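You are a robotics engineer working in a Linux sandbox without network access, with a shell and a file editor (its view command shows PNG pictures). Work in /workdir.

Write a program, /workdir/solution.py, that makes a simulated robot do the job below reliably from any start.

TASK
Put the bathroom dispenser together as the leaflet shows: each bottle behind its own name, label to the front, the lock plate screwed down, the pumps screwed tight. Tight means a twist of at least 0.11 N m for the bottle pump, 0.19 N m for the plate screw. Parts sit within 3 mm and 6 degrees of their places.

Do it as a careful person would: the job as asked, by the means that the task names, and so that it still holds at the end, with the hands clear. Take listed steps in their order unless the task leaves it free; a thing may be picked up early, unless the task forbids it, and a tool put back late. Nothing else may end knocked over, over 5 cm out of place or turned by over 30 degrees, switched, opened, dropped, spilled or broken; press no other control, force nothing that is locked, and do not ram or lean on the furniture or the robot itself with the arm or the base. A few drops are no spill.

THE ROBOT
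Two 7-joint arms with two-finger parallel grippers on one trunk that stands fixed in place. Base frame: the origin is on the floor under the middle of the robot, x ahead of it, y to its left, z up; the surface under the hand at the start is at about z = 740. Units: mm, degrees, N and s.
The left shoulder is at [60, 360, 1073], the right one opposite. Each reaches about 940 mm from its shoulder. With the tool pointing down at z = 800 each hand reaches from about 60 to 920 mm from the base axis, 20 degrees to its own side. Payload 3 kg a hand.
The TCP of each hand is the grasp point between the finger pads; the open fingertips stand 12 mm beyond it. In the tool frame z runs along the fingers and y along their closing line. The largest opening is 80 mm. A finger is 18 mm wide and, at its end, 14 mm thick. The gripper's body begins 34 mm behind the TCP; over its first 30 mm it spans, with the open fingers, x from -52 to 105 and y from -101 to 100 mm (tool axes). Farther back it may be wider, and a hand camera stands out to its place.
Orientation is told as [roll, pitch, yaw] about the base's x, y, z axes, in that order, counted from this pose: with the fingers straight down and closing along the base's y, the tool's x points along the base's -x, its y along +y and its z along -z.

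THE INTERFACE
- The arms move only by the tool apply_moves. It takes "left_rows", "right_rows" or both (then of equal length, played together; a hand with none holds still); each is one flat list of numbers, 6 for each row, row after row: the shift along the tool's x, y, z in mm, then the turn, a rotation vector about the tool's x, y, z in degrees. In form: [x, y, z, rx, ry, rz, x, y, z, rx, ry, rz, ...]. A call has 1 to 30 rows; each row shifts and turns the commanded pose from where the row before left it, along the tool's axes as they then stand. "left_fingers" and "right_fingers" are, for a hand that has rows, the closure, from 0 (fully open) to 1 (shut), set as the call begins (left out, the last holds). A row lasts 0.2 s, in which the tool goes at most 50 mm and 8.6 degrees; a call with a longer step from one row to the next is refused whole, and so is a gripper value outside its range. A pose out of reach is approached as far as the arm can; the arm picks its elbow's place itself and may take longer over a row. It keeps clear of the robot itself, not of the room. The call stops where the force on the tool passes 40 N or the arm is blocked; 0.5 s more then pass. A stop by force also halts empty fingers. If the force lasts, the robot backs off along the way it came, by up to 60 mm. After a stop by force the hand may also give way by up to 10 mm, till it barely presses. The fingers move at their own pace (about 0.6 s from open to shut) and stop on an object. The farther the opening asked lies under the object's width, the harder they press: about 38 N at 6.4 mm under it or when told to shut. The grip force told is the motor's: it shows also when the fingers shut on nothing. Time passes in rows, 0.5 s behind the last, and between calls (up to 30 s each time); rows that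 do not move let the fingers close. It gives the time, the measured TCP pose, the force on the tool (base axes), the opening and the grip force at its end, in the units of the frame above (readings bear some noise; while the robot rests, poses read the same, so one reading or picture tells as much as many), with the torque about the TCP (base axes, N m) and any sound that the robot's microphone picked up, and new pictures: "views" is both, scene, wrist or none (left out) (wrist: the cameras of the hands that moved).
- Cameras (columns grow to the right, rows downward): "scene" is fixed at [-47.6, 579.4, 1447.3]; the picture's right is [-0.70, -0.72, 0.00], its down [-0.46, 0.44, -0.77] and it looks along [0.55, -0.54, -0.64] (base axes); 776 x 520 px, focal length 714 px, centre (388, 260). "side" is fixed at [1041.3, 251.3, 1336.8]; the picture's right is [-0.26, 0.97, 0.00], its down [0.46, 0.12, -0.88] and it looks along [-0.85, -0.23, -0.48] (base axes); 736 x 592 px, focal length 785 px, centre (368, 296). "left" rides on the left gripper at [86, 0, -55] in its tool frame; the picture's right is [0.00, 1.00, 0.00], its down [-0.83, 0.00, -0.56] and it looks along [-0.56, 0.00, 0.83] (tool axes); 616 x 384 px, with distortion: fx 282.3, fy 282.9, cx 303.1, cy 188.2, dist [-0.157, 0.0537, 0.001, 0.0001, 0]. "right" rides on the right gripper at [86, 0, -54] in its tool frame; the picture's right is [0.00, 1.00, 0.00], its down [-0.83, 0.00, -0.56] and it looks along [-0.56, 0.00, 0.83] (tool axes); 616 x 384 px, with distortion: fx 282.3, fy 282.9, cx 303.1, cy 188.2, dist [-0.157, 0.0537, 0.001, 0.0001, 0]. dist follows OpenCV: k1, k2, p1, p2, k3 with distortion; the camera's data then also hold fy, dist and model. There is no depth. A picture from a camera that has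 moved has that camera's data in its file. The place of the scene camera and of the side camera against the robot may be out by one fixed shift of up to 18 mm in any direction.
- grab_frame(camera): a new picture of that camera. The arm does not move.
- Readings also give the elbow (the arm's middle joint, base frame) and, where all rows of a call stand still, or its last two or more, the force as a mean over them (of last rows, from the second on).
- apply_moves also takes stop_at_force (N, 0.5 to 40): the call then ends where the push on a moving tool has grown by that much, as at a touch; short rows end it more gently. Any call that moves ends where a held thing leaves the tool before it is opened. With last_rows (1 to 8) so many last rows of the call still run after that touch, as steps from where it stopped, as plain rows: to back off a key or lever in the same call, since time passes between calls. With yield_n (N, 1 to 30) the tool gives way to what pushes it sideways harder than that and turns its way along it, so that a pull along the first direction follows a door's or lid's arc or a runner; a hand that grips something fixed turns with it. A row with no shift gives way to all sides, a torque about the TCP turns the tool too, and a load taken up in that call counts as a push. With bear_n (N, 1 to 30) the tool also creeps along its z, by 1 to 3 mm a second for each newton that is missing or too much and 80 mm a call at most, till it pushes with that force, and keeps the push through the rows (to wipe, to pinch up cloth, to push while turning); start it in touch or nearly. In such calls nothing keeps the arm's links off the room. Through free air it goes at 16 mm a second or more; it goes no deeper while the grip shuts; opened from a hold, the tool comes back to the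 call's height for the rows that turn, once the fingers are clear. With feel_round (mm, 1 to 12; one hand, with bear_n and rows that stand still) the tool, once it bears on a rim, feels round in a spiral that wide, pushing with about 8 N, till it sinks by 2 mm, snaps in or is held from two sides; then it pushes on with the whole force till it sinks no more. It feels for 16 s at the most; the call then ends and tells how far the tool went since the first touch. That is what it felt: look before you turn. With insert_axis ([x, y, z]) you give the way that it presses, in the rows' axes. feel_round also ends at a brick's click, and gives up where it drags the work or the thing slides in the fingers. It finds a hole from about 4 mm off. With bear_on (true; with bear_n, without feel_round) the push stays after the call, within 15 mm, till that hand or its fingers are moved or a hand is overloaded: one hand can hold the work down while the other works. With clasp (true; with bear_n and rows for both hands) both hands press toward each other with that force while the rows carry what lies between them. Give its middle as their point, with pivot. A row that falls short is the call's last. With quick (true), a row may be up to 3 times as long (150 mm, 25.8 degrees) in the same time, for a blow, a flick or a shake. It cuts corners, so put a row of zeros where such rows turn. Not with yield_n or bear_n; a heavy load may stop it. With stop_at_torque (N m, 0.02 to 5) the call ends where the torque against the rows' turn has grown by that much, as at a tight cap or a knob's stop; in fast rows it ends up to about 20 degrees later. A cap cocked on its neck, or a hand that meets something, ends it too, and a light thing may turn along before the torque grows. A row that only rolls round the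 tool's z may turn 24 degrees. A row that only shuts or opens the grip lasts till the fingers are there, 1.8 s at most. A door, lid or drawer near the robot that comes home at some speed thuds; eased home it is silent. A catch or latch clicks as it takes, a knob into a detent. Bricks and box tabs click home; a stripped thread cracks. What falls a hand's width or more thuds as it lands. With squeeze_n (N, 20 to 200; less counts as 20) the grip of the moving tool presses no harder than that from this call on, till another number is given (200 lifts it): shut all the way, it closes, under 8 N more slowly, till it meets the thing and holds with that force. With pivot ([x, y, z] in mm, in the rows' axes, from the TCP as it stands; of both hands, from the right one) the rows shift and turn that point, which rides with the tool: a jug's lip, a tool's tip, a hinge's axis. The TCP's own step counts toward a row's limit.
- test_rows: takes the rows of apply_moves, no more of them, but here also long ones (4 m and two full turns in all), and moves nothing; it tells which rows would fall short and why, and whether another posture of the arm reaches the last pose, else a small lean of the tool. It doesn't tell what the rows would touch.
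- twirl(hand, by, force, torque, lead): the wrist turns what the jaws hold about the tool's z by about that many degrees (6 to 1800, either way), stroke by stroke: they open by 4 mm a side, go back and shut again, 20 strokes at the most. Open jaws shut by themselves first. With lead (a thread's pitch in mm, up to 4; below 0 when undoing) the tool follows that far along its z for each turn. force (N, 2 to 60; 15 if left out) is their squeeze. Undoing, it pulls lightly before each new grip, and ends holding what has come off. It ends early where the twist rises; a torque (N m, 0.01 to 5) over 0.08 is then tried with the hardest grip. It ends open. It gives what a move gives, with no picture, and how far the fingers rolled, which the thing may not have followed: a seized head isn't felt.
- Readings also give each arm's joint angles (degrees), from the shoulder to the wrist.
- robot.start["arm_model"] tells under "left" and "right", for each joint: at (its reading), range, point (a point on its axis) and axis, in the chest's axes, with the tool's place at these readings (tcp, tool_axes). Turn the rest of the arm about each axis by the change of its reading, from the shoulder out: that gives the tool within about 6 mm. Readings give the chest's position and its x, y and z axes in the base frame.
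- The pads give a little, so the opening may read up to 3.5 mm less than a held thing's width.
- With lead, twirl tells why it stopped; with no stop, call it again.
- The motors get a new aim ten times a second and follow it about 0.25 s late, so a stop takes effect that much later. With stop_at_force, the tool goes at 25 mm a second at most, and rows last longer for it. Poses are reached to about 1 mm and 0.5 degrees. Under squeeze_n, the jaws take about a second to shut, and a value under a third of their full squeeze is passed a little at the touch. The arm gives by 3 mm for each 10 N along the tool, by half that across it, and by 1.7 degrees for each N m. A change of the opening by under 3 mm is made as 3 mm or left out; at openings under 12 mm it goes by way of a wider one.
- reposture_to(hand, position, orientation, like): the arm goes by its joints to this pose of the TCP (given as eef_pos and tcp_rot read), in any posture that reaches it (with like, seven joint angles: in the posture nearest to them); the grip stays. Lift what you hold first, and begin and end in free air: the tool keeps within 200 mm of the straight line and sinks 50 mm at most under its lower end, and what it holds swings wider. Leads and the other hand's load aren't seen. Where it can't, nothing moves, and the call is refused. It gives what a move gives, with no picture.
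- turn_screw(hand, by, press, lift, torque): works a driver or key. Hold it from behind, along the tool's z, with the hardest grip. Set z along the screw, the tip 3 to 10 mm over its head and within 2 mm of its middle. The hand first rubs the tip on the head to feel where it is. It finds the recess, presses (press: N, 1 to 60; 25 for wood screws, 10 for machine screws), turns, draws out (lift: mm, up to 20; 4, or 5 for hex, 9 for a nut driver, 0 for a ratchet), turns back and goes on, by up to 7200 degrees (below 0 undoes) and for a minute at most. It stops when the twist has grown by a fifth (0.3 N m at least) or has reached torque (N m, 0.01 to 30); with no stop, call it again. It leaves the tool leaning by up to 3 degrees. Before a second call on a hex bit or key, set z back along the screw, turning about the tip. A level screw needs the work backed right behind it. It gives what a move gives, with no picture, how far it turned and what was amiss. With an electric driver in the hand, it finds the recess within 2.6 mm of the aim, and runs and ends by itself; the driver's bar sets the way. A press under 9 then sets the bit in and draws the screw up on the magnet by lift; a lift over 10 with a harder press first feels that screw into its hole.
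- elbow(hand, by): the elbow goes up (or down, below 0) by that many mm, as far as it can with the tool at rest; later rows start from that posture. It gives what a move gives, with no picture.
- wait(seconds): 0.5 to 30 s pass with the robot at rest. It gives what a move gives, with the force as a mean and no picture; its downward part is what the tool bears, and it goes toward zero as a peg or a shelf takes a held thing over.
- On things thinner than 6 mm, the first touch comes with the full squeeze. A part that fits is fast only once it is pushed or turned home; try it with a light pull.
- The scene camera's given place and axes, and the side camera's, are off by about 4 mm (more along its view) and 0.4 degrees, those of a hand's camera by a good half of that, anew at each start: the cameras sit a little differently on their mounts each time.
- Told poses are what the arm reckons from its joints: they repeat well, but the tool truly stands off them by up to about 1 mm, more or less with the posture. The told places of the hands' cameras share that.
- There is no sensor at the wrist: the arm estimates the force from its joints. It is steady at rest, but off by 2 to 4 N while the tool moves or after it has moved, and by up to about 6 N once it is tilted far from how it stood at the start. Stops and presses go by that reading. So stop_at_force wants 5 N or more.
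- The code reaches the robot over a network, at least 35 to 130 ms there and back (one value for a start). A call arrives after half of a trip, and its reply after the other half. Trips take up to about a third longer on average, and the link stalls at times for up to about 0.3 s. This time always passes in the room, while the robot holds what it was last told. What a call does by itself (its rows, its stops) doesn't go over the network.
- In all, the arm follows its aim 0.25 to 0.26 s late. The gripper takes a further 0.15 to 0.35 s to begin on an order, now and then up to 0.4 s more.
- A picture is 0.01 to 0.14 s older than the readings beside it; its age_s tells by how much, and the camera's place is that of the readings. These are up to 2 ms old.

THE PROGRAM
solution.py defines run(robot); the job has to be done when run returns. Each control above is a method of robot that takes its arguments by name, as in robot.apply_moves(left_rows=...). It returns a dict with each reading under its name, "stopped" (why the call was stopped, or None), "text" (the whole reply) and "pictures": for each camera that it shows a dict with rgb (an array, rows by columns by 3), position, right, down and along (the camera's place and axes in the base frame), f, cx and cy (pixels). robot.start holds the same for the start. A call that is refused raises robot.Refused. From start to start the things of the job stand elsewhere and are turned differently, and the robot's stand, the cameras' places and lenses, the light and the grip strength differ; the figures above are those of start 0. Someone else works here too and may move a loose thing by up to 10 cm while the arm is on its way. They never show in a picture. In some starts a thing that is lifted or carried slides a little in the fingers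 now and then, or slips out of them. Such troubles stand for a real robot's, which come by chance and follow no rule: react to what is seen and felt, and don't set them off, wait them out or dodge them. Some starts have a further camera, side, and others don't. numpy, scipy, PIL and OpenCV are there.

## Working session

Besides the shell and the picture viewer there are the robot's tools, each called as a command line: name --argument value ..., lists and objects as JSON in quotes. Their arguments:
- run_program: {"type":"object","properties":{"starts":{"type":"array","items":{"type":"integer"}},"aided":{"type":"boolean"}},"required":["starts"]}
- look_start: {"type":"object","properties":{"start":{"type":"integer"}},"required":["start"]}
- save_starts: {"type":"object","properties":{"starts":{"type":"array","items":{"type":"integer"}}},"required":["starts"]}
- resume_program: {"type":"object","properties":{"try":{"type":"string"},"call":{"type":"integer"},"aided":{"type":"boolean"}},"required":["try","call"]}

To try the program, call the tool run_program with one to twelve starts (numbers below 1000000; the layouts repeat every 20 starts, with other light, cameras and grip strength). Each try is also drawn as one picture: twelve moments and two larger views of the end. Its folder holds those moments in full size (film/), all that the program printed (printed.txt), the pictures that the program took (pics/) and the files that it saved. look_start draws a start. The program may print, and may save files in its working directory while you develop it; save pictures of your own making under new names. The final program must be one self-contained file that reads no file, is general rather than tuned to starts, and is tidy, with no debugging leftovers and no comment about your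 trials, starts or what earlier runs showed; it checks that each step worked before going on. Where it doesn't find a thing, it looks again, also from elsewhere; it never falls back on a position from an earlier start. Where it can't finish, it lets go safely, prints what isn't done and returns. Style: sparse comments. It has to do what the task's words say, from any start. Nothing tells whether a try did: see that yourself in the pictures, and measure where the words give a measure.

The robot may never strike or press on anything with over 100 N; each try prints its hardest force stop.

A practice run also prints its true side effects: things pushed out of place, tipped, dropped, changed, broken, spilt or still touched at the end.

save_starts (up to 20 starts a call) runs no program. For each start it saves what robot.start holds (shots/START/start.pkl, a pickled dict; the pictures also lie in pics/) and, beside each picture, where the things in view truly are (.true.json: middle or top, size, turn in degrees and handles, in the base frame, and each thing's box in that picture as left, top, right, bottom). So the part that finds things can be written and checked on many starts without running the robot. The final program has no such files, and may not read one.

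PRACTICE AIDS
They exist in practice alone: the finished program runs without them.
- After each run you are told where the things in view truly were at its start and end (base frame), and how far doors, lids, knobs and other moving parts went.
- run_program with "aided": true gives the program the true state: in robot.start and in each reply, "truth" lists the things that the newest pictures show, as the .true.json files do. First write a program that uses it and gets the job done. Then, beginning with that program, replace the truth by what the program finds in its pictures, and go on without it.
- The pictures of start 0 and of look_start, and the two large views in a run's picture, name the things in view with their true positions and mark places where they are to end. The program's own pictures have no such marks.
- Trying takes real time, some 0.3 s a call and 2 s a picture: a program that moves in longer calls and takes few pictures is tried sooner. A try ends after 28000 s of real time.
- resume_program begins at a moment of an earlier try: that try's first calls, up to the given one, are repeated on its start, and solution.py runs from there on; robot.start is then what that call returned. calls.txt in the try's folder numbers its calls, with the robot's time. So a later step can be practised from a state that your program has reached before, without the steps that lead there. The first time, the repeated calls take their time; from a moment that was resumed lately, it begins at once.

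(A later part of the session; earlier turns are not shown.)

```bash
cd /workdir; cat dev/lg.sh; cat dev/ck.py; X="settle\| view " W=170 dev/lg.sh 075_start124 440 900 | head -150
```

```text
#!/bin/bash
# lg.sh RUN T0 T1: the log between two times, trimmed
awk "\$1>=$2 && \$1<=$3" /workdir/runs/$1/log.txt | grep -v "# find \|# fetch\|# start_screw\|# withdraw\|plan screw\|>> stopped in row.*as was asked${X:+\|$X}" | sed 's/ q \[.*//; s/; the commanded.*//; s/  */ /g' | cut -c1-${W:-150}
# loads a checkpoint offline: job = ck('049_start37', 594)
exec(open('/workdir/dev/lab.py').read())
import io, json
def log(*a): pass
def st(*a): pass
def vs_truth(t): return ''
def ck(run, call):
    start = pickle.load(open('/workdir/shots/0/start.pkl', 'rb'))
    class Rb: pass
    d = {k: v for k, v in globals().items() if isinstance(v, (type, Model))}; d.update({"B" + k: v for k, v in BOTTLES.items()}); d.update(robot=Rb(), now=dict(start))
    class U(pickle.Unpickler):
        def persistent_load(self, k): return d[k]
        def find_class(self, m, n): return globals()[n] if n in globals() and m not in ('collections', 'builtins') and not m.startswith('numpy') else super().find_class(m, n)
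    job = U(open(f'{rundir(run)}/state{call:03d}.pkl', 'rb')).load()[0]
    for h in job.hands:
        p, R = h.aim; h.link.now.update({h.name + '_eef_pos': p, h.name + '_tcp_rot': Rotation.from_matrix(R @ DOWN).as_euler('xyz', degrees=True), h.name + '_joint angles': h.seed(p, R)})
    return job
def describe(thing, g):
    p, R = grip_on(thing, g); s = "at %s yaw %.0f" % (p.round(), swing_twist(R)[1])
    s += " z%.0f lean%.0f open%.0f cost%.1f" % (g.pose[0][2], np.degrees(np.arccos(-R[2, 2])), g.opening, g.cost)
    if g.start: s += " skew%.0f off%.0f" % (norm(rotvec_of(g.start[1] @ g.pose[1].T)), norm(g.start[0] - g.pose[0]))
    return s
 442 fit lock plate m0.98 v63 [462.9 -0.4 871.9] yaw 0.8 tilt 0.0 d [0.1 0. 0. ] 0.0 | err 0.9 0.6 -0.6 tyaw 1 tilt 0
 448 sink -> True r [457.7 121.1 897.2] [70.7, 90.0, -168.6] F [-1.9, 1.8, 2.6] Tz -0.09 w 8.1
 448 lower -> 0.4 r [457.7 121.1 897.2] [70.7, 90.0, -168.6] F [-1.9, 1.8, 2.6] Tz -0.09 w 8.1
 451 fit screw hole m0.91 v64 [461.2 121.8 876.9] yaw 0.0 tilt 0.0 d [-0. 0.2 0. ] 0.0 | err 1.2 -1.2 -14.6 tyaw -135 tilt 2
 451 fit screw's he m1.00 v64 [461.3 122.5 898.1] yaw 0.0 tilt 0.0 d [-0.2 0.6 0. ] 0.0 
 455 fit screw hole m1.00 v65 [461.5 121.7 876.9] yaw 0.0 tilt 0.0 d [ 0.3 -0.2 0. ] 0.0 | err 1.5 -0.3 -14.6 tyaw -135 tilt 2
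 455 fit screw's he m1.00 v65 [461.3 121.6 898.1] yaw 0.0 tilt 0.0 d [-0. -0. 0.] 0.0 
 460 sink -> False r [457.5 128.5 893.9] [104.0, 90.0, -135.3] F [-1.5, 1.7, 1.9] Tz -0.16 w 8.1
 461 sink -> True r [457.9 128.5 892. ] [108.2, 90.0, -131.1] F [-0.1, 1.5, 1.3] Tz -0.24 w 8.1
 461 lower -> 2.1 r [457.9 128.5 892. ] [108.2, 90.0, -131.1] F [-0.1, 1.5, 1.3] Tz -0.24 w 8.1
 467 >> the right tool went since the first touch: [0.6, -0.2, -2.6]
 467 >> stopped in row 2 (right hand): it sank and bears again, or is held from two sides
 468 sink -> True r [458.2 128.2 889.2] [-119.9, 89.5, 1.4] F [1.2, 3.4, 2.4] Tz -0.43 w 8.3
 468 lower -> -0.7 r [458.2 128.2 889.2] [-119.9, 89.5, 1.4] F [1.2, 3.4, 2.4] Tz -0.43 w 8.3
 472 ===== put in the right screw call 268
 484 fit screw m0.84 v66 [460.4 123.2 885. ] yaw -58.7 tilt 0.5 d [-2.2 2. 0. ] 0.0 | err -0.6 1.2 -1.0 tyaw -147 tilt 0
 484 # pick screw call 272
 488 fit screw m0.75 v67 [461.8 121.7 885. ] yaw -58.7 tilt 0.5 d [ 1.4 -1.5 0. ] 0.0 | err 0.8 -0.3 -1.0 tyaw -147 tilt 0
 490 fit screw m0.73 v68 [461.7 121.2 885. ] yaw -58.7 tilt 0.5 d [-0.1 -0.5 0. ] 0.0 | err 0.7 -0.8 -1.0 tyaw -147 tilt 0
 492 sink -> False l [461.4 121.1 893.9] [0.3, -0.4, -58.5] F [1.4, -0.4, 0.7] Tz 0.12 w 20.0
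 493 shut w 8.1
 493 close_on -> None l [461.4 121.2 893.8] [0.8, -0.5, -58.5] F [1.9, 0.0, -0.1] Tz 0.05 w 8.1
 497 is_caught -> True l [460.9 121.9 893.9] [0.7, -0.3, -58.4] F [-1.7, 2.3, -1.5] Tz -0.1 w 8.1
 502 is_caught -> False l [460.6 121.4 899.7] [0.6, -0.4, -23.3] F [1.3, -0.4, -1.7] Tz -0.12 w 8.1
 502 # hover call 287
 506 fit lock plate m0.22 v69 [464.3 1.1 871.9] yaw -1.3 tilt 0.0 d [1.1 1.5 0. ] 2.1 | err 8.3 0.1 -0.6 tyaw -1 tilt 0
 508 fit lock plate m0.13 v70 [466.7 0.6 871.9] yaw -1.9 tilt 0.0 d [3.5 0.9 0. ] 2.7 | err 10.7 -0.4 -0.6 tyaw -1 tilt 0
 508 fit lock plate m0.92 v70 [455.9 1. 871.9] yaw -0.3 tilt 0.0 d [-7.2 1.3 0. ] 1.0 | err -0.1 -0.0 -0.6 tyaw -1 tilt 0
 512 sink -> True l [ 455.6 -113.5 900.9] [-0.2, 0.2, -30.3] F [2.6, 1.6, -1.3] Tz -0.01 w 8.1
 512 lower -> -1.0 l [ 455.6 -113.5 900.9] [-0.2, 0.2, -30.3] F [2.6, 1.6, -1.3] Tz -0.01 w 8.1
 517 fit screw hole m1.00 v71 [ 455.6 -121.1 876.9] yaw 0.0 tilt 0.0 d [ 0.2 -0.1 0. ] 0.0 | err 3.6 -1.1 -14.6 tyaw -146 tilt 5
 517 fit screw's he m0.88 v71 [ 454.3 -121.1 898.1] yaw 0.0 tilt 0.0 d [-0.9 0.4 0. ] 0.0 
 518 fit screw hole m1.00 v72 [ 455.2 -121. 876.9] yaw 0.0 tilt 0.0 d [-0.4 0.2 0. ] 0.0 | err 1.2 -1.0 -14.6 tyaw -146 tilt 5
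 518 fit screw's he m0.81 v72 [ 455.7 -121.3 898. ] yaw 0.0 tilt 0.0 d [ 0.1 -0. 0. ] 0.0 
 522 fit screw hole m1.00 v73 [ 455. -120.7 876.9] yaw 0.0 tilt 0.0 d [-0.2 0.2 0. ] 0.0 | err 2.0 -0.7 -14.6 tyaw -146 tilt 5
 522 fit screw's he m0.88 v73 [ 454.6 -121. 897.7] yaw 0.0 tilt 0.0 d [-0.1 0. 0. ] 0.0 
 527 sink -> True l [ 456.3 -121.5 900.4] [-0.2, 0.2, -30.3] F [1.4, 1.0, 0.8] Tz 0.14 w 7.8
 532 fit screw hole m1.00 v74 [ 455.4 -121. 876.9] yaw 0.0 tilt 0.0 d [ 0.4 -0.3 0. ] 0.0 | err 2.4 -2.0 -14.6 tyaw -145 tilt 6
 532 fit screw's he m0.80 v74 [ 455.1 -120.4 898.1] yaw 0.0 tilt 0.0 d [ 0.3 -0.3 0. ] 0.0 
 536 fit screw hole m1.00 v75 [ 455.4 -120.9 876.9] yaw 0.0 tilt 0.0 d [-0.1 0.1 0. ] 0.0 | err 2.4 -0.9 -14.6 tyaw -145 tilt 6
 536 fit screw's he m0.93 v75 [ 455.5 -121.4 898.1] yaw 0.0 tilt 0.0 d [ 0. -0. 0.] 0.0 
 540 fit screw hole m1.00 v76 [ 455.2 -120.9 876.9] yaw 0.0 tilt 0.0 d [-0.2 0. 0. ] 0.0 | err 2.2 -1.9 -14.6 tyaw -146 tilt 6
 540 fit screw's he m0.80 v76 [ 454.9 -120.5 897.9] yaw 0.0 tilt 0.0 d [-0.2 0.2 0. ] 0.0 
 547 sink -> True l [ 456.9 -122. 900.3] [0.0, 0.0, -30.0] F [3.0, 0.5, -1.2] Tz 0.02 w 7.8
 552 fit screw hole m1.00 v77 [ 455.2 -121. 876.9] yaw 0.0 tilt 0.0 d [ 0. -0.1 0. ] 0.0 | err 2.2 -2.0 -14.6 tyaw -146 tilt 8
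 552 fit screw's he m0.87 v77 [ 455.8 -120.6 898.2] yaw 0.0 tilt 0.0 d [ 0.5 -0.4 0. ] 0.0 
 554 fit screw hole m1.00 v78 [ 455.4 -120.8 876.9] yaw 0.0 tilt 0.0 d [0.2 0.2 0. ] 0.0 | err 3.4 -1.8 -14.6 tyaw -145 tilt 8
 554 fit screw's he m0.80 v78 [ 455. -121. 898.1] yaw 0.0 tilt 0.0 d [-0.1 0. 0. ] 0.0 
 558 sink -> False l [ 455.2 -121.1 900.5] [0.0, 0.0, -30.0] F [0.5, 1.0, 5.4] Tz -0.13 w 7.8
 561 fit screw hole m0.93 v79 [ 455. -121. 876.9] yaw 0.0 tilt 0.0 d [-0.4 -0.2 0. ] 0.0 | err 2.0 -2.0 -14.6 tyaw -145 tilt 9
 561 fit screw's he m0.80 v79 [ 455.6 -120.9 897.9] yaw 0.0 tilt 0.0 d [ 0.2 -0.2 0. ] 0.0 
 565 fit screw hole m0.92 v80 [ 455.3 -120.9 876.9] yaw 0.0 tilt 0.0 d [0.2 0.2 0. ] 0.0 | err 3.3 -1.9 -14.6 tyaw -145 tilt 9
 565 fit screw's he m0.73 v80 [ 454.9 -120.6 897.8] yaw 0.0 tilt 0.0 d [ 0.1 -0. 0. ] 0.0 
 570 sink -> False l [ 455.1 -119.5 900.3] [0.0, 0.0, -30.0] F [0.2, 1.6, 5.0] Tz -0.04 w 7.8
 575 fit screw hole m1.00 v81 [ 455.2 -121. 876.9] yaw 0.0 tilt 0.0 d [-0.1 -0.1 0. ] 0.0 | err 3.2 -3.0 -14.6 tyaw -145 tilt 11
 575 fit screw's he m0.80 v81 [ 455.6 -120.3 897.4] yaw 0.0 tilt 0.0 d [ 0.3 -0.2 0. ] 0.0 
 579 fit screw hole m0.92 v82 [ 455.5 -121. 876.9] yaw 0.0 tilt 0.0 d [ 0.4 -0. 0. ] 0.0 | err 3.5 -2.0 -14.6 tyaw -145 tilt 11
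 579 fit screw's he m0.73 v82 [ 455.5 -121. 898. ] yaw 0.0 tilt 0.0 d [-0. -0. 0.] 0.0 
 583 sink -> False l [ 455.4 -120.9 900.4] [0.0, 0.0, -30.0] F [1.5, 1.1, 5.1] Tz -0.08 w 7.8
 584 PRINT Could not put in the right screw: the screw does not find the hole in the plate.
 593 is_caught -> False l [ 455.5 -120.9 909.3] [0.0, 0.0, -30.1] F [2.5, -0.9, -1.7] Tz -0.35 w 7.8
 594 # find_load call 389
 603 fit holder m0.99 v84 [457.7 2.3 749.9] yaw 0.0 tilt 0.0 d [-5.8 2.5 0. ] 0.2 | err 0.7 0.3 1.9 tyaw 0 tilt 0
 603 ===== put in the right screw call 393
 605 fit holder m0.96 v85 [457.9 2.6 749.9] yaw -0.0 tilt 0.0 d [0.3 0.3 0. ] 0.0 | err 0.9 0.6 1.9 tyaw 0 tilt 0
 608 fit lock plate m0.39 v86 [453.6 0.4 871.9] yaw 1.1 tilt 0.0 d [ 3. -3.4 0. ] 1.6 | err -2.4 -0.6 -0.6 tyaw -1 tilt 0
 608 fit lock plate m0.95 v86 [457.1 0.6 871.9] yaw -0.6 tilt 0.0 d [ 6.5 -3.2 0. ] 0.1 | err 1.1 -0.4 -0.6 tyaw -1 tilt 0
 608 # true_plate call 397
 618 sink -> False r [ 458. -107.2 882. ] [-0.1, 0.0, 90.3] F [-0.5, -1.3, -2.0] Tz 0.0 w 75.7
 620 shut w 43.7
 626 fit lock plate m0.95 v87 [458.5 1.1 871.9] yaw 0.0 tilt 0.0 d [ 0.6 -1.5 0. ] 0.1 | err 1.5 0.1 -0.6 tyaw 0 tilt 0
 626 # hover call 410
 634 fit lock plate m0.97 v88 [456.7 1.1 871.9] yaw 0.4 tilt 0.0 d [-1.8 0. 0. ] 0.3 | err -0.3 0.1 -0.6 tyaw 0 tilt 0
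 636 fit lock plate m0.98 v89 [456.7 1.4 871.9] yaw 0.3 tilt 0.0 d [0. 0.3 0. ] 0.1 | err -0.3 0.4 -0.6 tyaw 0 tilt 0
 640 sink -> True l [ 457.8 -112.2 899.9] [0.0, 0.1, -29.7] F [1.3, 0.1, -0.8] Tz -0.13 w 7.8
 640 lower -> -1.0 l [ 457.8 -112.2 899.9] [0.0, 0.1, -29.7] F [1.3, 0.1, -0.8] Tz -0.13 w 7.8
 643 fit screw hole m0.92 v90 [ 457.5 -120.9 876.9] yaw 0.0 tilt 0.0 d [ 0.3 -0.2 0. ] 0.0 | err 4.5 -2.9 -13.6 tyaw -144 tilt 19
 643 fit screw's he m0.83 v90 [ 456.9 -120.5 897.5] yaw 0.0 tilt 0.0 d [-0.3 0.1 0. ] 0.0 
 646 fit screw hole m0.77 v91 [ 457.6 -120.7 876.9] yaw 0.0 tilt 0.0 d [0.1 0.1 0. ] 0.0 | err 4.6 -1.7 -13.6 tyaw -144 tilt 19
 646 fit screw's he m0.73 v91 [ 457.9 -121.3 897.5] yaw 0.0 tilt 0.0 d [ 0.3 -0. 0. ] 0.0 
 650 fit screw hole m0.64 v92 [ 457.5 -120.9 876.9] yaw 0.0 tilt 0.0 d [-0.1 -0.2 0. ] 0.0 | err 3.5 -2.9 -14.6 tyaw -144 tilt 19
 650 fit screw's he m0.93 v92 [ 457.8 -120.4 898.1] yaw 0.0 tilt 0.0 d [-0. -0.2 0. ] 0.0 
 654 sink -> False l [ 457.9 -120.4 899.5] [0.3, -0.1, -29.8] F [1.4, 2.2, 5.1] Tz -0.19 w 7.8
 659 fit screw hole m0.92 v93 [ 457.7 -121.2 876.9] yaw 0.0 tilt 0.0 d [ 0.1 -0.5 0. ] 0.0 | err 4.7 -4.2 -14.6 tyaw -144 tilt 22
 659 fit screw's he m0.69 v93 [ 457.7 -120.7 898. ] yaw 0.0 tilt 0.0 d [ 0.2 -0.1 0. ] 0.0 
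 663 sink -> False l [ 458.8 -120.6 899.3] [-0.2, 0.2, -29.8] F [2.1, 0.1, 6.7] Tz -0.09 w 7.8
 666 fit screw hole m0.92 v94 [ 458.3 -121.1 876.9] yaw 0.0 tilt 0.0 d [0.5 0.1 0. ] 0.0 | err 5.3 -3.1 -14.6 tyaw -144 tilt 25
 666 fit screw's he m1.00 v94 [ 458.3 -121.2 898.1] yaw 0.0 tilt 0.0 d [0.5 0. 0. ] 0.0 
 670 sink -> False l [ 457. -120.8 899.1] [0.1, 0.1, -29.7] F [3.3, -1.6, 5.7] Tz -0.11 w 7.8
 674 fit screw hole m0.64 v95 [ 457.3 -120.7 876.9] yaw 0.0 tilt 0.0 d [-0.9 0.4 0. ] 0.0 | err 4.3 -2.7 -14.6 tyaw -144 tilt 27
 674 fit screw's he m0.99 v95 [ 458.4 -121.2 897.7] yaw 0.0 tilt 0.0 d [ 0.2 -0.2 0. ] 0.0 
 679 sink -> False l [ 457.5 -119.3 898.9] [0.1, 0.0, -29.9] F [1.5, 1.0, 2.3] Tz 0.02 w 7.8
 682 fit screw hole m0.77 v96 [ 458.7 -120.7 876.9] yaw 0.0 tilt 0.0 d [0.4 0.3 0. ] 0.0 | err 5.7 -2.7 -14.6 tyaw -144 tilt 28
 682 fit screw's he m0.93 v96 [ 458.8 -121.4 898. ] yaw 0.0 tilt 0.0 d [ 0.4 -0.3 0. ] 0.0 
 686 fit screw hole m0.66 v97 [ 457.7 -120.6 876.9] yaw 0.0 tilt 0.0 d [-0.9 0.1 0. ] 0.0 | err 5.7 -3.6 -14.6 tyaw -143 tilt 28
 686 fit screw's he m1.00 v97 [ 458.4 -121.3 898.2] yaw 0.0 tilt 0.0 d [ 0.1 -0.9 0. ] 0.0 
 690 fit screw hole m0.75 v98 [ 457.7 -120.3 876.9] yaw 0.0 tilt 0.0 d [-1. 0.4 0. ] 0.0 | err 5.7 -5.3 -14.6 tyaw -144 tilt 28
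 690 fit screw's he m0.99 v98 [ 458.8 -119.9 897.9] yaw 0.0 tilt 0.0 d [-0.1 0.1 0. ] 0.0 
 698 sink -> False l [ 456.8 -119.4 898.5] [-0.4, -0.1, -29.5] F [1.7, 0.1, 6.2] Tz -0.17 w 7.8
 699 PRINT Could not put in the right screw: the screw does not find the hole in the plate.
 708 is_caught -> False l [ 456.3 -119.4 907.5] [-0.3, 0.1, -29.6] F [2.2, 0.7, -1.1] Tz -0.31 w 7.8
 709 # find_load call 497
 716 >> heard: thud
 716 >> stopped in row 12 (left hand): the held thing left the tool
 716 PRINT Could not take stock: the right arm was stopped: stopped in row 12 (left hand): the held thing left the tool
 731 fit holder m0.91 v100 [457.8 2.3 749.9] yaw 0.0 tilt 0.0 d [-0.2 -0.4 0. ] 0.1 | err 0.8 0.3 1.9 tyaw 0 tilt 0
 748 # spot screw call 519
 748 fit screw m0.05 v101,102,103 [269.1 143.9 769.9] yaw 0.4 tilt 0.0 d [-7.7 -0.5 0. ] 0.0 | err -122.9 -143.1 3.9 tyaw 91 tilt 180
 748 fit screw m0.14 v101,102,103 [452.7 123.2 885.6] yaw 0.3 tilt 0.0 d [-3.6 -0.1 0. ] 0.0 | err 60.7 -163.8 119.6 tyaw 91 tilt 180
 748 area screw m0.71 v101,102,103 [392.8 286.7 765.9] yaw 0 tilt 0 | err 0.8 -0.3 -0.1 tyaw 91 tilt 180
 748 area screw m0.62 v101,102,103 [395.1 289.5 755.1] yaw 41 tilt 78 | err -2.8 -2.7 -4.5 tyaw 91 tilt 180
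 748 area screw m0.70 v101,102,103 [392.8 286.7 765.9] yaw 0 tilt 0 | err 0.8 -0.3 -0.1 tyaw 91 tilt 180
 748 area screw m0.61 v101,102,103 [394.8 289. 755.1] yaw 42 tilt 78 | err -3.0 -3.2 -4.5 tyaw 91 tilt 180
 748 area screw m0.62 v101,102,103 [395.2 288.9 755.1] yaw 37 tilt 78 | err -3.1 -2.8 -4.5 tyaw 91 tilt 180
 756 area screw m0.80 v104 [394.8 287.2 765.9] yaw 0 tilt 0 | err 2.8 0.2 -0.1 tyaw 91 tilt 180
 756 ===== put in the right screw call 521
 758 area screw m0.83 v105 [395.3 287.2 765.9] yaw 0 tilt 0 | err 3.3 0.2 -0.1 tyaw 91 tilt 180
 764 # pick screw call 524
 771 area screw m0.91 v106 [390.8 287.7 765.9] yaw 0 tilt 0 | err -1.2 0.7 -0.1 tyaw 91 tilt 180
 774 area screw m0.66 v107 [389.3 286.7 765.9] yaw 0 tilt 0 | err -2.7 -0.3 -0.1 tyaw 91 tilt 180
 774 area screw m0.66 v107 [389.3 286.7 765.9] yaw 0 tilt 0 | err -2.7 -0.3 -0.1 tyaw 91 tilt 180
 778 sink -> False r [390.9 287.4 773.9] [0.1, -0.1, 0.1] F [-0.4, 0.4, 1.0] Tz -0.16 w 20.5
 780 shut w 2.8
 781 PRINT Could not put in the right screw: the screw was not gripped well.
 797 fit holder m0.91 v108 [457.9 2.3 749.9] yaw 0.0 tilt 0.0 d [0.1 0. 0. ] 0.0 | err 0.9 0.3 1.9 tyaw 0 tilt 0
 797 ===== put in the right screw call 549
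 801 area screw m0.55 v109 [391.8 -83.5 755.1] yaw 170 tilt 78 | err 1.5 0.1 0.5 tyaw -8 tilt 78
 801 area screw m0.55 v109 [391.8 -83.5 755.1] yaw 170 tilt 78 | err 1.5 0.1 0.5 tyaw -8 tilt 78
 801 # gather screw call 552
 801 # sweep screw call 552
 801 PRINT Could not put in the right screw: no hand can get at the screw.
 827 fit holder m0.96 v110 [457.9 2.4 749.9] yaw 0.1 tilt 0.0 d [-0. 0.1 0. ] 0.1 | err 0.9 0.4 1.9 tyaw 0 tilt 0
 827 ===== put in the right screw call 564
 829 area screw m0.58 v111 [391.7 -84.9 755.1] yaw 180 tilt 78 | err 1.5 0.1 0.5 tyaw -8 tilt 78
 829 area screw m0.58 v111 [391.7 -84.9 755.1] yaw 180 tilt 78 | err 1.5 0.1 0.5 tyaw -8 tilt 78
 829 # gather screw call 566
 829 # sweep screw call 566
 829 PRINT Could not put in the right screw: no hand can get at the screw.
 854 fit holder m0.94 v112 [457.6 2.4 749.9] yaw -0.0 tilt 0.0 d [-0.2 0. 0. ] 0.1 | err 0.6 0.4 1.9 tyaw 0 tilt 0
 854 ===== put in the right screw call 578
 857 area screw m0.61 v113 [391.7 -84.4 755.1] yaw 180 tilt 78 | err 1.5 0.6 0.5 tyaw -8 tilt 78
 857 area screw m0.61 v113 [391.7 -84.4 755.1] yaw 180 tilt 78 | err 1.5 0.6 0.5 tyaw -8 tilt 78
 857 # gather screw call 580
 857 # sweep screw call 580
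 857 PRINT Could not put in the right screw: no hand can get at the screw.
 882 fit holder m0.88 v114 [457.8 2.5 749.9] yaw 0.0 tilt 0.0 d [0.1 0.1 0. ] 0.0 | err 0.8 0.5 1.9 tyaw 0 tilt 0
 882 ===== put in the right screw call 592
 885 area screw m0.61 v115 [391.3 -84. 755.1] yaw 170 tilt 78 | err 1.0 -0.4 0.5 tyaw -8 tilt 78
 885 area screw m0.61 v115 [391.3 -84. 755.1] yaw 170 tilt 78 | err 1.0 -0.4 0.5 tyaw -8 tilt 78
 885 # gather screw call 594
```

```bash
cd /workdir; X="settle\| view " W=170 dev/lg.sh 075_start124 885 1400 | head -50; grep "=====" runs/075_start124/log.txt | tail -8; grep -n "SCREW\b\|SCREW =" dev/src/c_shapes.py dev/src/d_vision.py dev/src/f_finder.py
```

```text
 885 area screw m0.61 v115 [391.3 -84. 755.1] yaw 170 tilt 78 | err 1.0 -0.4 0.5 tyaw -8 tilt 78
 885 area screw m0.61 v115 [391.3 -84. 755.1] yaw 170 tilt 78 | err 1.0 -0.4 0.5 tyaw -8 tilt 78
 885 # gather screw call 594
 890 # pick screw call 595
 898 @ elbow left [-48. -38. 106. 132. 34. 30. 36.] 1309.0 -> [-74. -15. 129. 133. -15. 26. 70.] 1365.0
 898 area screw m0.82 v116 [391.3 -84.5 755.1] yaw 170 tilt 78 | err 1.0 -0.9 0.5 tyaw -8 tilt 78
 901 area screw m0.00 v117 [391.3 -84.5 755.1] yaw 170 tilt 78 | err 1.0 -0.9 0.5 tyaw -8 tilt 78
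 901 area screw m0.00 v117 [391.3 -84.5 755.1] yaw 170 tilt 78 | err 1.0 -0.9 0.5 tyaw -8 tilt 78
 901 PRINT Could not put in the right screw: the screw is not where it was.
 901 PRINT Not done: put in the right screw 15
 916 @ unwind left [-66. -5. 122. 132. -24. 36. 75.] -> [-28. -30. 0. 146. -0. 64. -28.] [ 400. 540. 1090.]
 396 ===== put in the right screw call 219
 472 ===== put in the right screw call 268
 603 ===== put in the right screw call 393
 756 ===== put in the right screw call 521
 797 ===== put in the right screw call 549
 827 ===== put in the right screw call 564
 854 ===== put in the right screw call 578
 882 ===== put in the right screw call 592
dev/src/c_shapes.py:336:SCREW = Model(
dev/src/f_finder.py:16:        self.screws = [scene.add(SCREW, "screw") for _ in POSTS]
dev/src/f_finder.py:151:                tilt, height, _ = SCREW.stances[1]
dev/src/f_finder.py:153:                yield [(None, (place - tilt @ SCREW.middle * (1, 1, 0), tilt)) for place in places], False
dev/src/f_finder.py:156:            if tumbled and thing.model not in (HOLDER, SCREW):
```

```bash
cd /workdir; cat dev/src/f_finder.py
```

```text
# ---------------------------------------------------------------- finding things

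class Finder:
    """Knows the parts of the job, and finds them with the hands' cameras."""

    def __init__(self, link):
        self.scene = scene = Scene()
        self.hands = self.right, self.left = Hand(link, "right", scene), Hand(link, "left", scene)
        self.left.other, self.right.other = self.right, self.left
        self.board = scene.board
        self.holder, self.plate = scene.add(HOLDER, "holder"), scene.add(PLATE, "lock plate")
        self.driver = scene.add(DRIVER, "screwdriver")
        self.bottles = [scene.add(model, f"{name} bottle") for name, model in BOTTLES.items()]
        self.screws = [scene.add(SCREW, "screw") for _ in POSTS]
        self.pumps = [scene.add(PUMP, "pump") for _ in POCKETS]
        self.pocket, self.labelled = {}, set()

    def survey(self):
        for hand in self.hands:
            hand.park()
        overviews = self.find_board()
        self.place_leaflet(overviews)
        for hand, zones in ((self.right, [(-220, self.pumps)]),
                            (self.left, [(230, self.bottles), (70, [self.driver, *self.screws])])):
            overviews += self.calibrate(hand)
            self.place_leaflet(overviews)
            views = []
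            for y, things in zones:
                centre = self.board.at(0, y, 0)
                views += self.scan(hand, centre)
                for thing in things:
                    thing.pose = upright(centre)
                    self.spot(thing, views, centre, (160, 190))
            for bottle in self.bottles:
                if bottle.found and not bottle.lies and self.scene.refit(bottle, views) > GOOD_MATCH:
                    self.judge_label(bottle, views)
        self.read_tags()

    def overview(self, hand, at):
        hand.other.park()
        return hand.view_from(hand.viewpoint(at, 470, 0, 22))

    def find_board(self):
        for hand, y in ((self.right, -80), (self.left, 120), (self.right, -250), (self.left, -40)):
            centre = vec(480, y, self.scene.floor)
            views = [self.overview(hand, centre)]
            if self.spot(self.board, views, centre, (220, 260)):
                self.scene.fixtures.found = True
                if all(self.spot(thing, views, self.board.p, (150, 340)) for thing in (self.holder, self.plate)):
                    return views
        raise Trouble("the board with the holder and the plate was not found")

    def place_leaflet(self, views):
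        """It stands behind the board, more or less to one side."""
        leaflet, stance = self.scene.leaflet, Stance(self.board.R, 0, (0,))
        _, leaflet.pose = search(LEAFLET, [stance], views, self.board.p, (0, 120), self.scene.resting(leaflet))[0][0]
        leaflet.found = True

    def calibrate(self, hand):
        """Corrects the camera's mount from views of the plate from opposite sides, and returns them."""
        for _ in range(3):
            views = [self.overview(hand, self.plate.p)]
            if self.scene.refit(self.plate, views) < GOOD_MATCH / 2:
                self.spot(self.plate, views, self.board.p, (150, 340))
            views += [hand.view_from(hand.viewpoint(self.plate.at(20, 0, 10), 240, yaw)) for yaw in (0, -170 * hand.side)]
            height = self.plate.p[2]
            if fit(self.plate, views, self.scene.resting(), FLAT + vec(0, 0, 5, 0, 0, 0), LEVEL,
                   (8, 6, 4, 3, 2, 2, 2), hand.lens) > GOOD_MATCH:
                rise = (self.plate.p[2] - height) * (1 if hand is self.right else 0.5)
                self.plate.pose = at_height(self.plate.p, height), self.plate.R
                self.scene.floor += rise
                for thing in (self.board, *self.scene.things):
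                    if not thing.carrier:
                        thing.pose = thing.p + Z * rise, thing.R
                for thing in (self.board, self.holder):
                    self.scene.refit(thing, views)
                return views
            hand.lens.error = np.zeros(6)
        raise Trouble(f"the {hand.name} camera did not show the plate clearly")

    def read_tags(self):
        """Gives each bottle the pocket whose name tag has its colour."""
        tags = {y: carry(self.holder.pose, NAME_TAG + (-0.5, y, 0)) for y in POCKETS}
        hand = self.looker(self.holder.p)
        views = [hand.look_at(np.vstack(list(tags.values())), self.holder, facing=-self.holder.R[:, 0])]
        share = {(bottle, y): share_of(bottle.model.solids[0].colour, tags[y], views).mean()
                 for bottle in self.bottles for y in POCKETS}
        order = max(itertools.permutations(POCKETS), key=lambda ys: sum(share[pair] for pair in zip(self.bottles, ys)))
        self.pocket = dict(zip(self.bottles, order))

    def looker(self, point):
        """The hand that is to look at a point. The other one makes room."""
        def effort(hand):
            busy = hand.load and hand.side * (point - self.board.p)[1] < 170
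            return norm(point - hand.shoulder) + 350 * bool(busy) + 0.2 * norm(point - hand.aim[0])

        hand = min(self.hands, key=effort)
        hand.other.park()
        return hand

    def scan(self, hand, centre):
        area = centre + lattice(np.linspace(-120, 120, 5), np.linspace(-100, 100, 5), 15)
        views = []
        for _ in range(3):
            views.append(hand.look_at(area, unlike=views, distances=(280, 330)))
        return views

    def seats(self, thing):
        """The places made for a thing."""
        if thing in self.pumps:
            seats = [self.board.seat(*at, STAND_HEIGHT + PUMP_STANDING) for at in STANDS]
            return seats + [bottle.seat(0, 0, BOTTLE_HEIGHT + PUMP_LOOSE) for bottle in self.bottles
                            if bottle.carrier is self.holder]
        if thing in self.screws:
            seats = [self.board.seat(*at, BLOCK_HEIGHT + SCREW_HEAD) for at in SCREW_HOLES]
            return seats + [self.plate.seat(0, y, PLATE_THICKNESS + SCREW_LOOSE) for y in POSTS
                            if self.plate.carrier is self.holder]
        if thing in self.bottles:
            return [self.holder.seat(0, y, POCKET_FLOOR) for y in POCKETS]
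        return [self.holder.seat(0, 0, POST_HEIGHT)] if thing is self.plate else []

    def is_free(self, place, thing):
        """Whether no other thing of this kind is at the place."""
        kind = next((kind for kind in (self.bottles, self.screws, self.pumps) if thing in kind), ())
        return not any(other in kind and norm(other.p - place.p) < 9 for other in self.scene.resting(thing))

    def can_rest(self, thing, others, slack=0):
        """Whether a loose thing's pose is borne by something, and not inside anything firm."""
        above = self.scene.over_ground(thing.corners)
        if above < -14 or any(other.contains(thing.marks, 3 + slack) for other in others if other.model is not LEAFLET):
            return False
        return above < 5 + slack or Obstacles(others).clearance(thing.model, thing.pose) < 5 + slack

    def spot(self, thing, views, centre, half=(220, 140), tumbled=False):
        """Searches the views for a thing: in its seats, on the board, perhaps askew. Returns whether it shows."""
        best = GOOD_MATCH, thing.carrier, thing.local
        thing.found = False
        self.labelled.discard(thing)
        others = [other for other in self.scene.resting() if not other.rides_on(thing)]
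        look = partial(search, thing.model, views=views, centre=at_height(centre, self.scene.floor), half=half, others=others)

        def guesses():
            seats = [seat for seat in self.seats(thing) if np.all(np.abs(seat.p - centre)[:2] < half)]
            seats = [seat for seat in seats if self.is_free(seat, thing)]
            yield [(seat.carrier, seat.pose) for seat in seats], False
            if tumbled and thing in self.pumps:
                yield [(seat.carrier, raised(seat.pose, rise)) for seat in seats for rise in (6, 14, 22)], True
            if thing in self.screws and self.plate.carrier is self.holder:
                tilt, height, _ = SCREW.stances[1]
                places = carry(self.plate.pose, lattice((-13, 0, 13), np.linspace(-128, 128, 17), PLATE_THICKNESS + height))
                yield [(None, (place - tilt @ SCREW.middle * (1, 1, 0), tilt)) for place in places], False
            for rank in zip(*look(thing.model.stances)):
                yield [(None, pose) for _, pose in rank], False
            if tumbled and thing.model not in (HOLDER, SCREW):
                by_leaflet = look(thing.model.stances, others=[other for other in others if other.model is not LEAFLET])
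                yield [(None, pose) for _, pose in itertools.chain(*by_leaflet)], True
                ranked = sorted(itertools.chain(*look(thing.model.tumbles, fineness=30)), key=lambda entry: -entry[0])
                borne = (pose for _, pose in ranked if self.can_rest(Thing(thing.model, pose), others, 10))
                yield [(None, pose) for pose in itertools.islice(borne, 24)], True

        for poses, askew in guesses():
            for thing.carrier, pose in poses:
                thing.pose = pose
                if askew:
                    match = fit(thing, views, others, ASKEW, reaches=WIDE) - 0.1
                else:
                    match = self.scene.refit(thing, views)
                match -= 0.2 * thing.suspect
                slack = 5 * (askew and match > SURE_MATCH)
                if match > best[0] and self.is_free(thing, thing) and (
                        norm(thing.p - pose[0]) < 12 if thing.carrier else self.can_rest(thing, others, slack)):
                    best = match, thing.carrier, thing.local
            if best[0] > SURE_MATCH:
                break
        thing.match, thing.carrier, thing.local = best
        thing.found = thing.match > GOOD_MATCH
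        return thing.found

    def confirm(self, thing):
        """Looks at a thing where it should be. Returns whether it is there."""
        hand, views = self.looker(thing.p), []
        for _ in range(2):
            views.append(hand.look_at(thing.marks, thing, views))
            if self.scene.shows(thing, views[-1:]) and thing.match > GOOD_MATCH + 0.2 * thing.suspect:
                return True
        return False

    def find(self, thing):
        if not (thing.held or thing.found and self.confirm(thing) or self.look_for(thing)):
            thing.found = False
            raise Trouble(f"the {thing.name} was not found")
        if thing in self.pumps and thing.fallen and not thing.held:
            self.read_nozzle(thing)
        if thing is self.driver and not thing.held:
            thing.pose = thing.p, thing.R @ spin(Z * thing.roll)

    def look_for(self, thing):
        thing.found = False
        zones = sorted((self.board.at(0, y, 0) for y in (-220, 0, 220)), key=lambda zone: norm(zone - thing.p))
        return any(self.spot(thing, self.scan(self.looker(centre), centre), centre, tumbled=True) and self.confirm(thing)
                   for centre in [at_height(thing.middle, self.scene.floor), *zones])

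    def read_nozzle(self, pump):
        """Finds where a pump's nozzle points. Returns how far that is turned from where it was thought to."""
        hand, views, before = self.looker(pump.p), [], pump.R
        for pitches in [(0, -14)] * 3 if pump.fallen else [(12, 5)] * 2:
            views.append(hand.look_at(ring(pump.at(0, 0, 25), 28), pump, views, distances=(180,), pitches=pitches))
        if not self.scene.shows(pump, views):
            raise Trouble("the pump is not where it was")
        nozzles = [Thing(NOZZLE, (pump.p, pump.R @ spin(Z * turn))) for turn in range(0, 360, 4)]
        nozzles = [nozzle for nozzle in nozzles if self.scene.over_ground(nozzle.corners) > -2] or nozzles[:1]
        for nozzle in nozzles:
            fit(nozzle, views, self.scene.resting(pump) * pump.fallen, vec(0, 0, 0, 0, 0, 2), pump.R, (2, 2))
        pump.pose = max(nozzles, key=lambda nozzle: nozzle.match).pose
        return heading(before.T @ pump.R[:, 0])

    def faces(self, bottle, views):
        """For each side of a bottle that the views show, how much print it bears."""
        found = {}
        for yaw, view in itertools.product(SIDES, views):
            pose = compose(bottle.pose, upright((0, 0, 0), yaw))
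            points = carry(pose, LABEL)
            few = points[::4, ::4].reshape(-1, 3)
            facing = unit(few.mean(0) - view.eye[0]) @ pose[1][:, 0]
            if facing > 0.3 and view.sees(few, self.scene.resting(), bottle).mean() > 0.9:
                found[yaw] = max(found.get(yaw, 0), lettering(view, points))
        return found

    def judge_label(self, bottle, views):
        """Turns a bottle's frame so that the label is on its -x side, if the views tell. Returns the unseen sides."""
        faces = self.faces(bottle, views)
        unseen = [yaw for yaw in SIDES if yaw not in faces]
        printed = max(faces.values(), default=0) > PRINTED
        if printed or len(unseen) <= 1:
            yaw = max(faces, key=faces.get) if printed or not unseen else unseen[0]
            bottle.pose = compose(bottle.pose, upright((0, 0, 0), yaw))
            self.labelled.add(bottle)
        return unseen

    def look_at_side(self, bottle, yaw):
        pose = compose(bottle.pose, upright((0, 0, 0), yaw))
        points = carry(pose, LABEL[::6, ::6].reshape(-1, 3))
        return self.looker(bottle.p).look_at(points, bottle, facing=-pose[1][:, 0])

    def read_label(self, bottle):
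        views, unseen = [], SIDES
        for yaw in sorted(SIDES, key=lambda yaw: abs(wrap(bottle.yaw + yaw - 180))):
            if bottle not in self.labelled and yaw in unseen:
                views.append(self.look_at_side(bottle, yaw))
                unseen = self.judge_label(bottle, views)
        if bottle not in self.labelled:
            bottle.pose = compose(bottle.pose, upright((0, 0, 0), unseen[0]))
            self.labelled.add(bottle)
```

```bash
cd /workdir; sed -n 95,360p dev/src/c_shapes.py
```

```text
        self.model, self.local, self.name, self.found, self.carrier = model, pose, name, found, carrier
        self.match, self.support, self.doubted, self.phantoms = 0.0, 0.0, None, []

    @property
    def pose(self):
        return compose(self.carrier.pose, self.local) if self.carrier else self.local

    @pose.setter
    def pose(self, pose):
        self.local = compose(inverse(self.carrier.pose), pose) if self.carrier else pose

    def pass_to(self, carrier):
        pose, self.carrier = self.pose, carrier
        self.pose = pose

    @property
    def held(self):
        return isinstance(self.carrier, Arm)

    @property
    def crosswise(self):
        return self.held and self.carrier.grasp.rough

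    def rides_on(self, other):
        return isinstance(self.carrier, Thing) and (self.carrier is other or self.carrier.rides_on(other))

    @property
    def p(self):
        return self.pose[0]

    @property
    def R(self):
        return self.pose[1]

    @property
    def yaw(self):
        return heading(self.R[:, 0])

    @property
    def roll(self):
        """The way down, or the way that the fingers on it point, as an angle about its own axis."""
        roll = heading(self.local[1][2] if self.held else -self.R[2])
        return roll - wrap(roll, 90) * (self.model in BOTTLES.values())

    @property
    def lies(self):
        return abs(self.R[2, 2]) < 0.7

    @property
    def fallen(self):
        """Whether it has to be stood up before it can be used."""
        return self.crosswise if self.held else bool(self.R[2, 2] < 0.9)

    @property
    def tipped(self):
        """Whether it rests on its side, and is to be gripped across."""
        return bool(self.fallen and self.model.sides)

    @property
    def middle(self):
        return carry(self.pose, self.model.middle)

    @property
    def corners(self):
        return carry(self.pose, self.model.corners)

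    @property
    def marks(self):
        """A few points all over it."""
        cloud = self.model.cloud
        return carry(self.pose, cloud[np.linspace(0, len(cloud) - 1, 40).astype(int)])

    @property
    def suspect(self):
        """Whether it is at a place where a closer look has missed it before."""
        return any(norm(self.middle - phantom) < 8 for phantom in self.phantoms)

    @property
    def doubles(self):
        poses = [] if self.carrier else [compose(self.pose, double) for double in self.model.doubles]
        return [pose for pose in poses if self.lies or pose[1][2, 2] > 0]

    def at(self, *local):
        return carry(self.pose, vec(*local))

    def seat(self, *local, yaw=0.0):
        """A place on it, which moves with it."""
        return Thing(None, upright(local, yaw), carrier=self)

    def contains(self, points, depth):
        local = carry(inverse(self.pose), points)
        return any(solid.distance(local).min() < -depth for solid in self.model.solids)

    def hides(self, origin, points, grow=0.0):
        back = inverse(self.pose)
        origin, points = carry(back, origin), carry(back, points)
        return np.any([solid.crossed(origin, points, grow=grow) for solid in self.model.solids], axis=0)


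def rectangle(half_x, half_y, z):
    return vec((1, 1, 0), (-1, 1, 0), (-1, -1, 0), (1, -1, 0)) * (half_x, half_y, 0) + Z * z


def border(half_x, half_y, z, n=(5, 12)):
    return np.vstack([lattice(np.linspace(-half_x, half_x, n[0]), (-half_y, half_y), z),
                      lattice((-half_x, half_x), np.linspace(-half_y, half_y, n[1]), z)])


def from_above(points, yaws, opening, width):
    """Grasps in the order of their points and yaws, the earlier ones preferred."""
    return [Grasp((vec(*p), pointing(yaw)), opening, width, i + 0.3 * (j // 2))
            for i, p in enumerate(points) for j, yaw in enumerate(yaws)]


FINGERTIP = 12.0
FINGER_ENDS = lattice((-9.5, 9.5), (-25, 25), FINGERTIP)
PALM = Solid(np.vstack([lattice((-19, 19), (-102, 102), (-110, -39)), lattice((-18, 18), (-97, 97), -34),
                        ring((0, 0, -97), 32, 8)]))
HAND_BODY = [block((-53, -19), (-16, 16), (-81, -45)), block((75, 108), (-13, 13), (-83, -47)),
             Solid(np.vstack([lattice(20, (-8, 8), (-102, -86)), lattice(80, (-8, 8), (-78, -62))])),
             rod([(-300, 62), (-150, 62), (-108, 46)]), block((-31, 31), (-95, 95), (-155, -104))]


@lru_cache(None)
def gripper(opening, whole=True):
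    solids, inner = [], opening / 2
    for side in (1, -1):
        solids.append(block((-9.5, 9.5), (side * inner, side * (inner + 14.5)), (-8, FINGERTIP)))
        solids.append(Solid(np.vstack([lattice((-10, 10), (side * inner, side * (inner + 15)), -4),
                                       lattice((-11, 11), (side * (inner + 6), side * (inner + 29)), -34)])))
    return Model(solids + [PALM] + HAND_BODY * whole, spacing=10.0)


STEEL, SHINY = 2, 3
LEVEL = np.eye(3)
TABLE_HEIGHT, BOARD_THICKNESS = 740.0, 10.0
BOARD_HALF = vec(140, 340)
STANDS = ((-70, -205), (-30, -295), (60, -225))
STAND_HEIGHT = 110.0
SCREW_HOLES = ((-100, 85), (-100, 145))
BLOCK_HEIGHT = 16.0
REST_HEIGHT = 12.0
POCKETS = (70.0, 0.0, -70.0)
POCKET_FLOOR, POCKET_RIM = 12.0, 38.0
POSTS = (122.0, -122.0)
POST_HEIGHT = 122.0
PLATE_THICKNESS = 5.0
BOTTLE_HEIGHT = 134.0
LENGTHWISE = [upright((0, y, 0)) for y in range(-98, 99, 14) if y]

FIXTURES = Model(
    [rod([(0, 12), (STAND_HEIGHT, 12)], "grey", at=at) for at in STANDS]
    + [block((-112, -88), (73, 157), (0, BLOCK_HEIGHT), "wood")]
    + [block((-45, 5), (y - 5, y + 5), (0, REST_HEIGHT), "wood", outlined=False) for y in (-90, 90)], spacing=4.0)

BOARD = Model(
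    FIXTURES.solids + [block((-140, 140), (-340, 340), (-BOARD_THICKNESS, 0), "board")],
    spots=[("wood", 1.0, border(132, 332, 0)), ("wood", -1.0, border(152, 352, 0))],
    stances=[Stance(LEVEL, 0, range(-32, 33, 4))])

LEAFLET = Model(
    [Solid(np.vstack([lattice((152, 360), (-222, 222), -10), lattice((280, 290), (-222, 222), 260)]))],
    spots=[("plain", weight, vec(*[(161 + 0.47 * z, side * y, z) for side in (1, -1) for y in ys for z in (0, 15, 30)]))
           for weight, ys in ((1.0, range(165, 210, 10)), (-1.0, range(215, 260, 10)))], spacing=14.0)

HOLDER = Model(
    [block((-42, 42), (-136.3, 136.3), (4, 10.5), "dark", -1)]
    + [block((-30, 30), (y - 30, y + 30), (10.5, POCKET_RIM), "dark", -1, outlined=False) for y in POCKETS]
    + [rod([(10.5, 8), (POST_HEIGHT, 8)], "grey", at=(0, y), outlined=False) for y in POSTS],
    rims=[(ring((0, y, POST_HEIGHT), 8.2), 1) for y in POSTS],
    spots=[("dark", 1.0, border(36, 130, 11)), ("dark", -1.0, border(50, 144, 4))],
    stances=[Stance(LEVEL, 0, range(-90, 90, 3))], doubles=LENGTHWISE)
POST_TOP = Model([rod([(-2, 8), (0, 8)], outlined=False)], rims=[(ring((0, 0, 0), 8.2), 1), (ring((0, 0, 0), 2.7, 12), -1)])
NAME_TAG = lattice(-30, np.arange(-22, 23, 2), (16, 19, 22, 25))

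# Gripped near an end, the plate can be dragged but not lifted.
PLATE_GRIPS = [Grasp((vec(0, y, z), spin(X * lean) @ pointing(yaw)), 56, 44, abs(y) / 50 + abs(lean) / 20, True)
               for y in range(-126, 127, 9) for z, lean in ((8, 0), (12.7, 0), (8, 35), (8, -35)) for yaw in (90, -90)]
PLATE = Model(
    [block((-22, 22), (-134, 134), (0, PLATE_THICKNESS), "light", outlined=False)],
    rims=[(rectangle(22, 134, PLATE_THICKNESS), SHINY)]
    + [(ring((0, y, PLATE_THICKNESS), 13), -1) for y in POCKETS]
    + [(ring((0, y, PLATE_THICKNESS), 2.75, 12), -1) for y in POSTS],
    spots=[("light", 0.9, border(18, 130, 6)), ("grey", 0.1, border(18, 130, 6)), ("light", -0.6, border(28, 140, 6)),
           ("light", -0.4, np.vstack([ring((0, y, 6), 7, 4) for y in POCKETS]))],
    stances=[Stance(LEVEL, height, range(-90, 90, 3)) for height in (REST_HEIGHT, 0)],
    grasps=from_above([(0, 0, 10), (0, 0, 12.7)], (90, -90), 60, 44),
    makeshifts=[grasp for grasp in PLATE_GRIPS if abs(grasp.pose[0][1]) < 85]
    + [Grasp((vec(-19 * np.sign(roll), y, 2.5), spin(Y * -roll) @ pointing(yaw)), 24, 5, 2 + abs(y) / 50, True)
       for y in (35, -35, 75, -75) for roll in (90, -90) for yaw in (90, -90)],
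    in_hand=(FIRM, SLID), rolls=(0, 25, -25, 55, -55, 90), doubles=LENGTHWISE)
HOLE = Model([rod([(-1, 5), (0, 5)], outlined=False)], rims=[(ring((0, 0, 0), 2.9, 16), -1)])


SIDES = (0, 90, 180, 270)


def bottle_model(colour):
    walls = [lattice((-a, a), (-b, b), (2.5, 107)) for a, b in ((24.8, 23), (23, 24.8))]
    body = np.vstack(walls + [rectangle(23, 23, z) for z in (0, 109)])
    return Model(
        [Solid(body, colour), rod([(109, 12.3), (BOTTLE_HEIGHT, 12.3)], colour)],
        rims=[(ring((0, 0, BOTTLE_HEIGHT), 8.9), -1)],
        spots=[(colour, 0.6, border(20, 20, 102, (3, 3))), (colour, 0.4, border(20, 20, 24, (3, 3))),
               (colour, -0.4, border(32, 32, 102, (4, 4))), (colour, -0.4, border(32, 32, 24, (4, 4)))],
        stances=[Stance(LEVEL, 0, range(0, 90, 6)), Stance(spin(Y * 90), 25, range(0, 360, 6))],
        grasps=from_above([(0, 0, 104)], (90, -90, 0, 180), 66, 50)
        + [Grasp((Z * z, pointing(yaw, lean)), 66, 50, 1 + abs(lean) / 15)
           for yaw in SIDES for z, lean in ((104, 15), (104, -15), (101, 30), (101, -30))]
        + [Grasp((Z * 124, pointing(yaw, lean)), 44, 24.6, 1 + abs(lean) / 15, True)
           for yaw in range(0, 360, 45) for lean in (0, 20, -20)],
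        rolls=(0, 30, -30), doubles=[(Z * 109, spin(X * 180))],
        sides=[Side(95, 66, 50, (45, 35, 55), 10), Side(60, 66, 50, (0, 25, -25), 14), Side(25, 66, 50, (0, -25), 14)])


BOTTLES = {name: bottle_model(colour)
           for name, colour in (("shampoo", "orange"), ("shower gel", "green"), ("lotion", "light"))}
MOUTH = Model([rod([(-2, 12.3), (0, 12.3)], outlined=False)], rims=[(ring((0, 0, 0), 8.9), -1)])
LABEL = lattice(-25, np.arange(-17, 18), np.arange(43, 86)).reshape(35, 43, 3)

# A pump's origin is where its collar is gripped, and its nozzle points along -x.
PUMP_STANDING, PUMP_LOOSE = 3.0, 9.5
PUMP_TUBE = 108.0
PUMP_PITCH, PUMP_TURNS = 3.0, 2
NOZZLE = Model([block((-29.5, -10), (-3.5, 3.5), (21, 28))])
PUMP = Model(
    [rod([(17, 10.5), (27.7, 10.5), (29, 9)], "dark", -1), rod([(3, 5), (17, 5)], "grey", outlined=False),
     rod([(-16, 16.5), (2, 16.5), (3, 15.3)], "dark", -1), rod([(-36, 7.25), (-16, 7.25)], "light", 1),
     rod([(-PUMP_TUBE, 2.75), (-36, 2.75)], "light", 1), block((-29.5, 0), (-3.5, 3.5), (21, 28), "dark", -1)],
    spots=[("dark", 0.4, lattice((-12, 0, 12), 0, (-12, -2))), ("grey", 0.3, lattice((-6, 6), 0, (20, 26))),
           ("dark", 0.2, lattice((-19, -22, -25, -28), 0, 24.5)), ("grey", 0.6, lattice(0, 0, np.arange(-104, -20, 8))),
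           ("grey", -0.4, lattice((-9, 9), 0, np.arange(-104, -40, 16))), ("dark", -0.5, lattice((-24, 24), 0, (-12, -2)))],
    stances=[Stance(spin(Y * 90) @ spin(Z * roll), 16.5, range(0, 360, 3)) for roll in (115, -115)],
    grasps=from_above([(0, 0, 0)], (0, 180, 20, 200, -20, 160), 50, 33)
    + [Grasp((0 * Z, spin(Y * lean) @ pointing(yaw)), 50, 33, lean / 8) for lean in (15, 25) for yaw in (0, 180)],
    sides=[Side(-5, 50, 33, (45, 35, 55, 0), 3)],
    squeeze=30, spacing=4.0, standing=ROUND, in_hand=(FIRM, SLID), rolls=(0, 115, 230))

# A screw's origin is the top of its head.
SCREW_LENGTH, SCREW_HEAD, SCREW_LOOSE = 16.0, 4.0, 8.7
SCREW_PITCH = 0.8
SCREW = Model(
    [rod([(-SCREW_HEAD, 4.5), (-0.6, 4.5), (0, 4)], "steel"),
     rod([(-SCREW_LENGTH, 1.6), (1 - SCREW_LENGTH, 2.3), (-SCREW_HEAD, 2.3)], "steel", STEEL)],
    rims=[(ring((0, 0, 0), 4.3), STEEL)], details=HOLE.rims * 2,
    spots=[("steel", 0.5, lattice(0, (-3, 0, 3), -2)), ("steel", 0.5, lattice(0, 0, (-6, -10, -14))),
           ("wood", 1.0, lattice(0, (-7, 7), (-10, -14))),
           ("wood", 1.0, vec((0, 0, 6), (0, 9, -2), (0, -9, -2), (0, 0, -22)))],
    stances=[Stance(tilt, level + height, yaws) for level in (0, BLOCK_HEIGHT)
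             for tilt, height, yaws in ((LEVEL, SCREW_LENGTH, (0, 90)), (spin(Y * 78), 5.2, range(0, 360, 12)))],
    grasps=from_above([(0, 0, 8.7)], [yaw + half for yaw in range(0, 180, 30) for half in (0, 180)], 20, 9),
    sides=[Side(3.5, 20, 9, back=7)], squeeze=30, spacing=2.0, standing=ROUND, in_hand=())

# The driver's origin is the end of its handle, which is a little flatter along x.
DRIVER_TIP = vec(0, 0, 204)
DRIVER = Model(
    [Solid(rod(profile).corners * (0.94, 1, 1), *look) for profile, *look in (
        ([(0, 9), (4, 14.3), (11, 16.5), (17.5, 16.7)], "yellow"), ([(17.5, 16.7), (48, 16.5), (78, 13)], "dark", -1),
        ([(78, 13), (96, 13.5), (102, 10.5), (105.5, 7.5)], "yellow"))]
    + [rod([(105.5, 2.7), (197.5, 2.7), (DRIVER_TIP[2], 0.3)], "grey")],
    spots=[("yellow", 0.4, lattice(0, (-8, 0, 8), (6, 13))), ("yellow", 0.4, lattice(0, (-6, 0, 6), (86, 98))),
           ("dark", 0.4, lattice(0, (-8, 8), (32, 50, 68))), ("grey", 0.3, lattice(0, 0, np.arange(115, 200, 12))),
           ("dark", -0.3, lattice(0, (-24, 24), (32, 50, 68)))],
    stances=[Stance(spin(Y * 92.8), 16.8, range(0, 360, 3))],
    grasps=[Grasp((Z * 26, spin(Z * roll)), 56, 31.8) for roll in (90, 270)],
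    sides=[Side(92, 50, 27, (0, 20, -20), 1)], squeeze=60, spacing=4.0)
```

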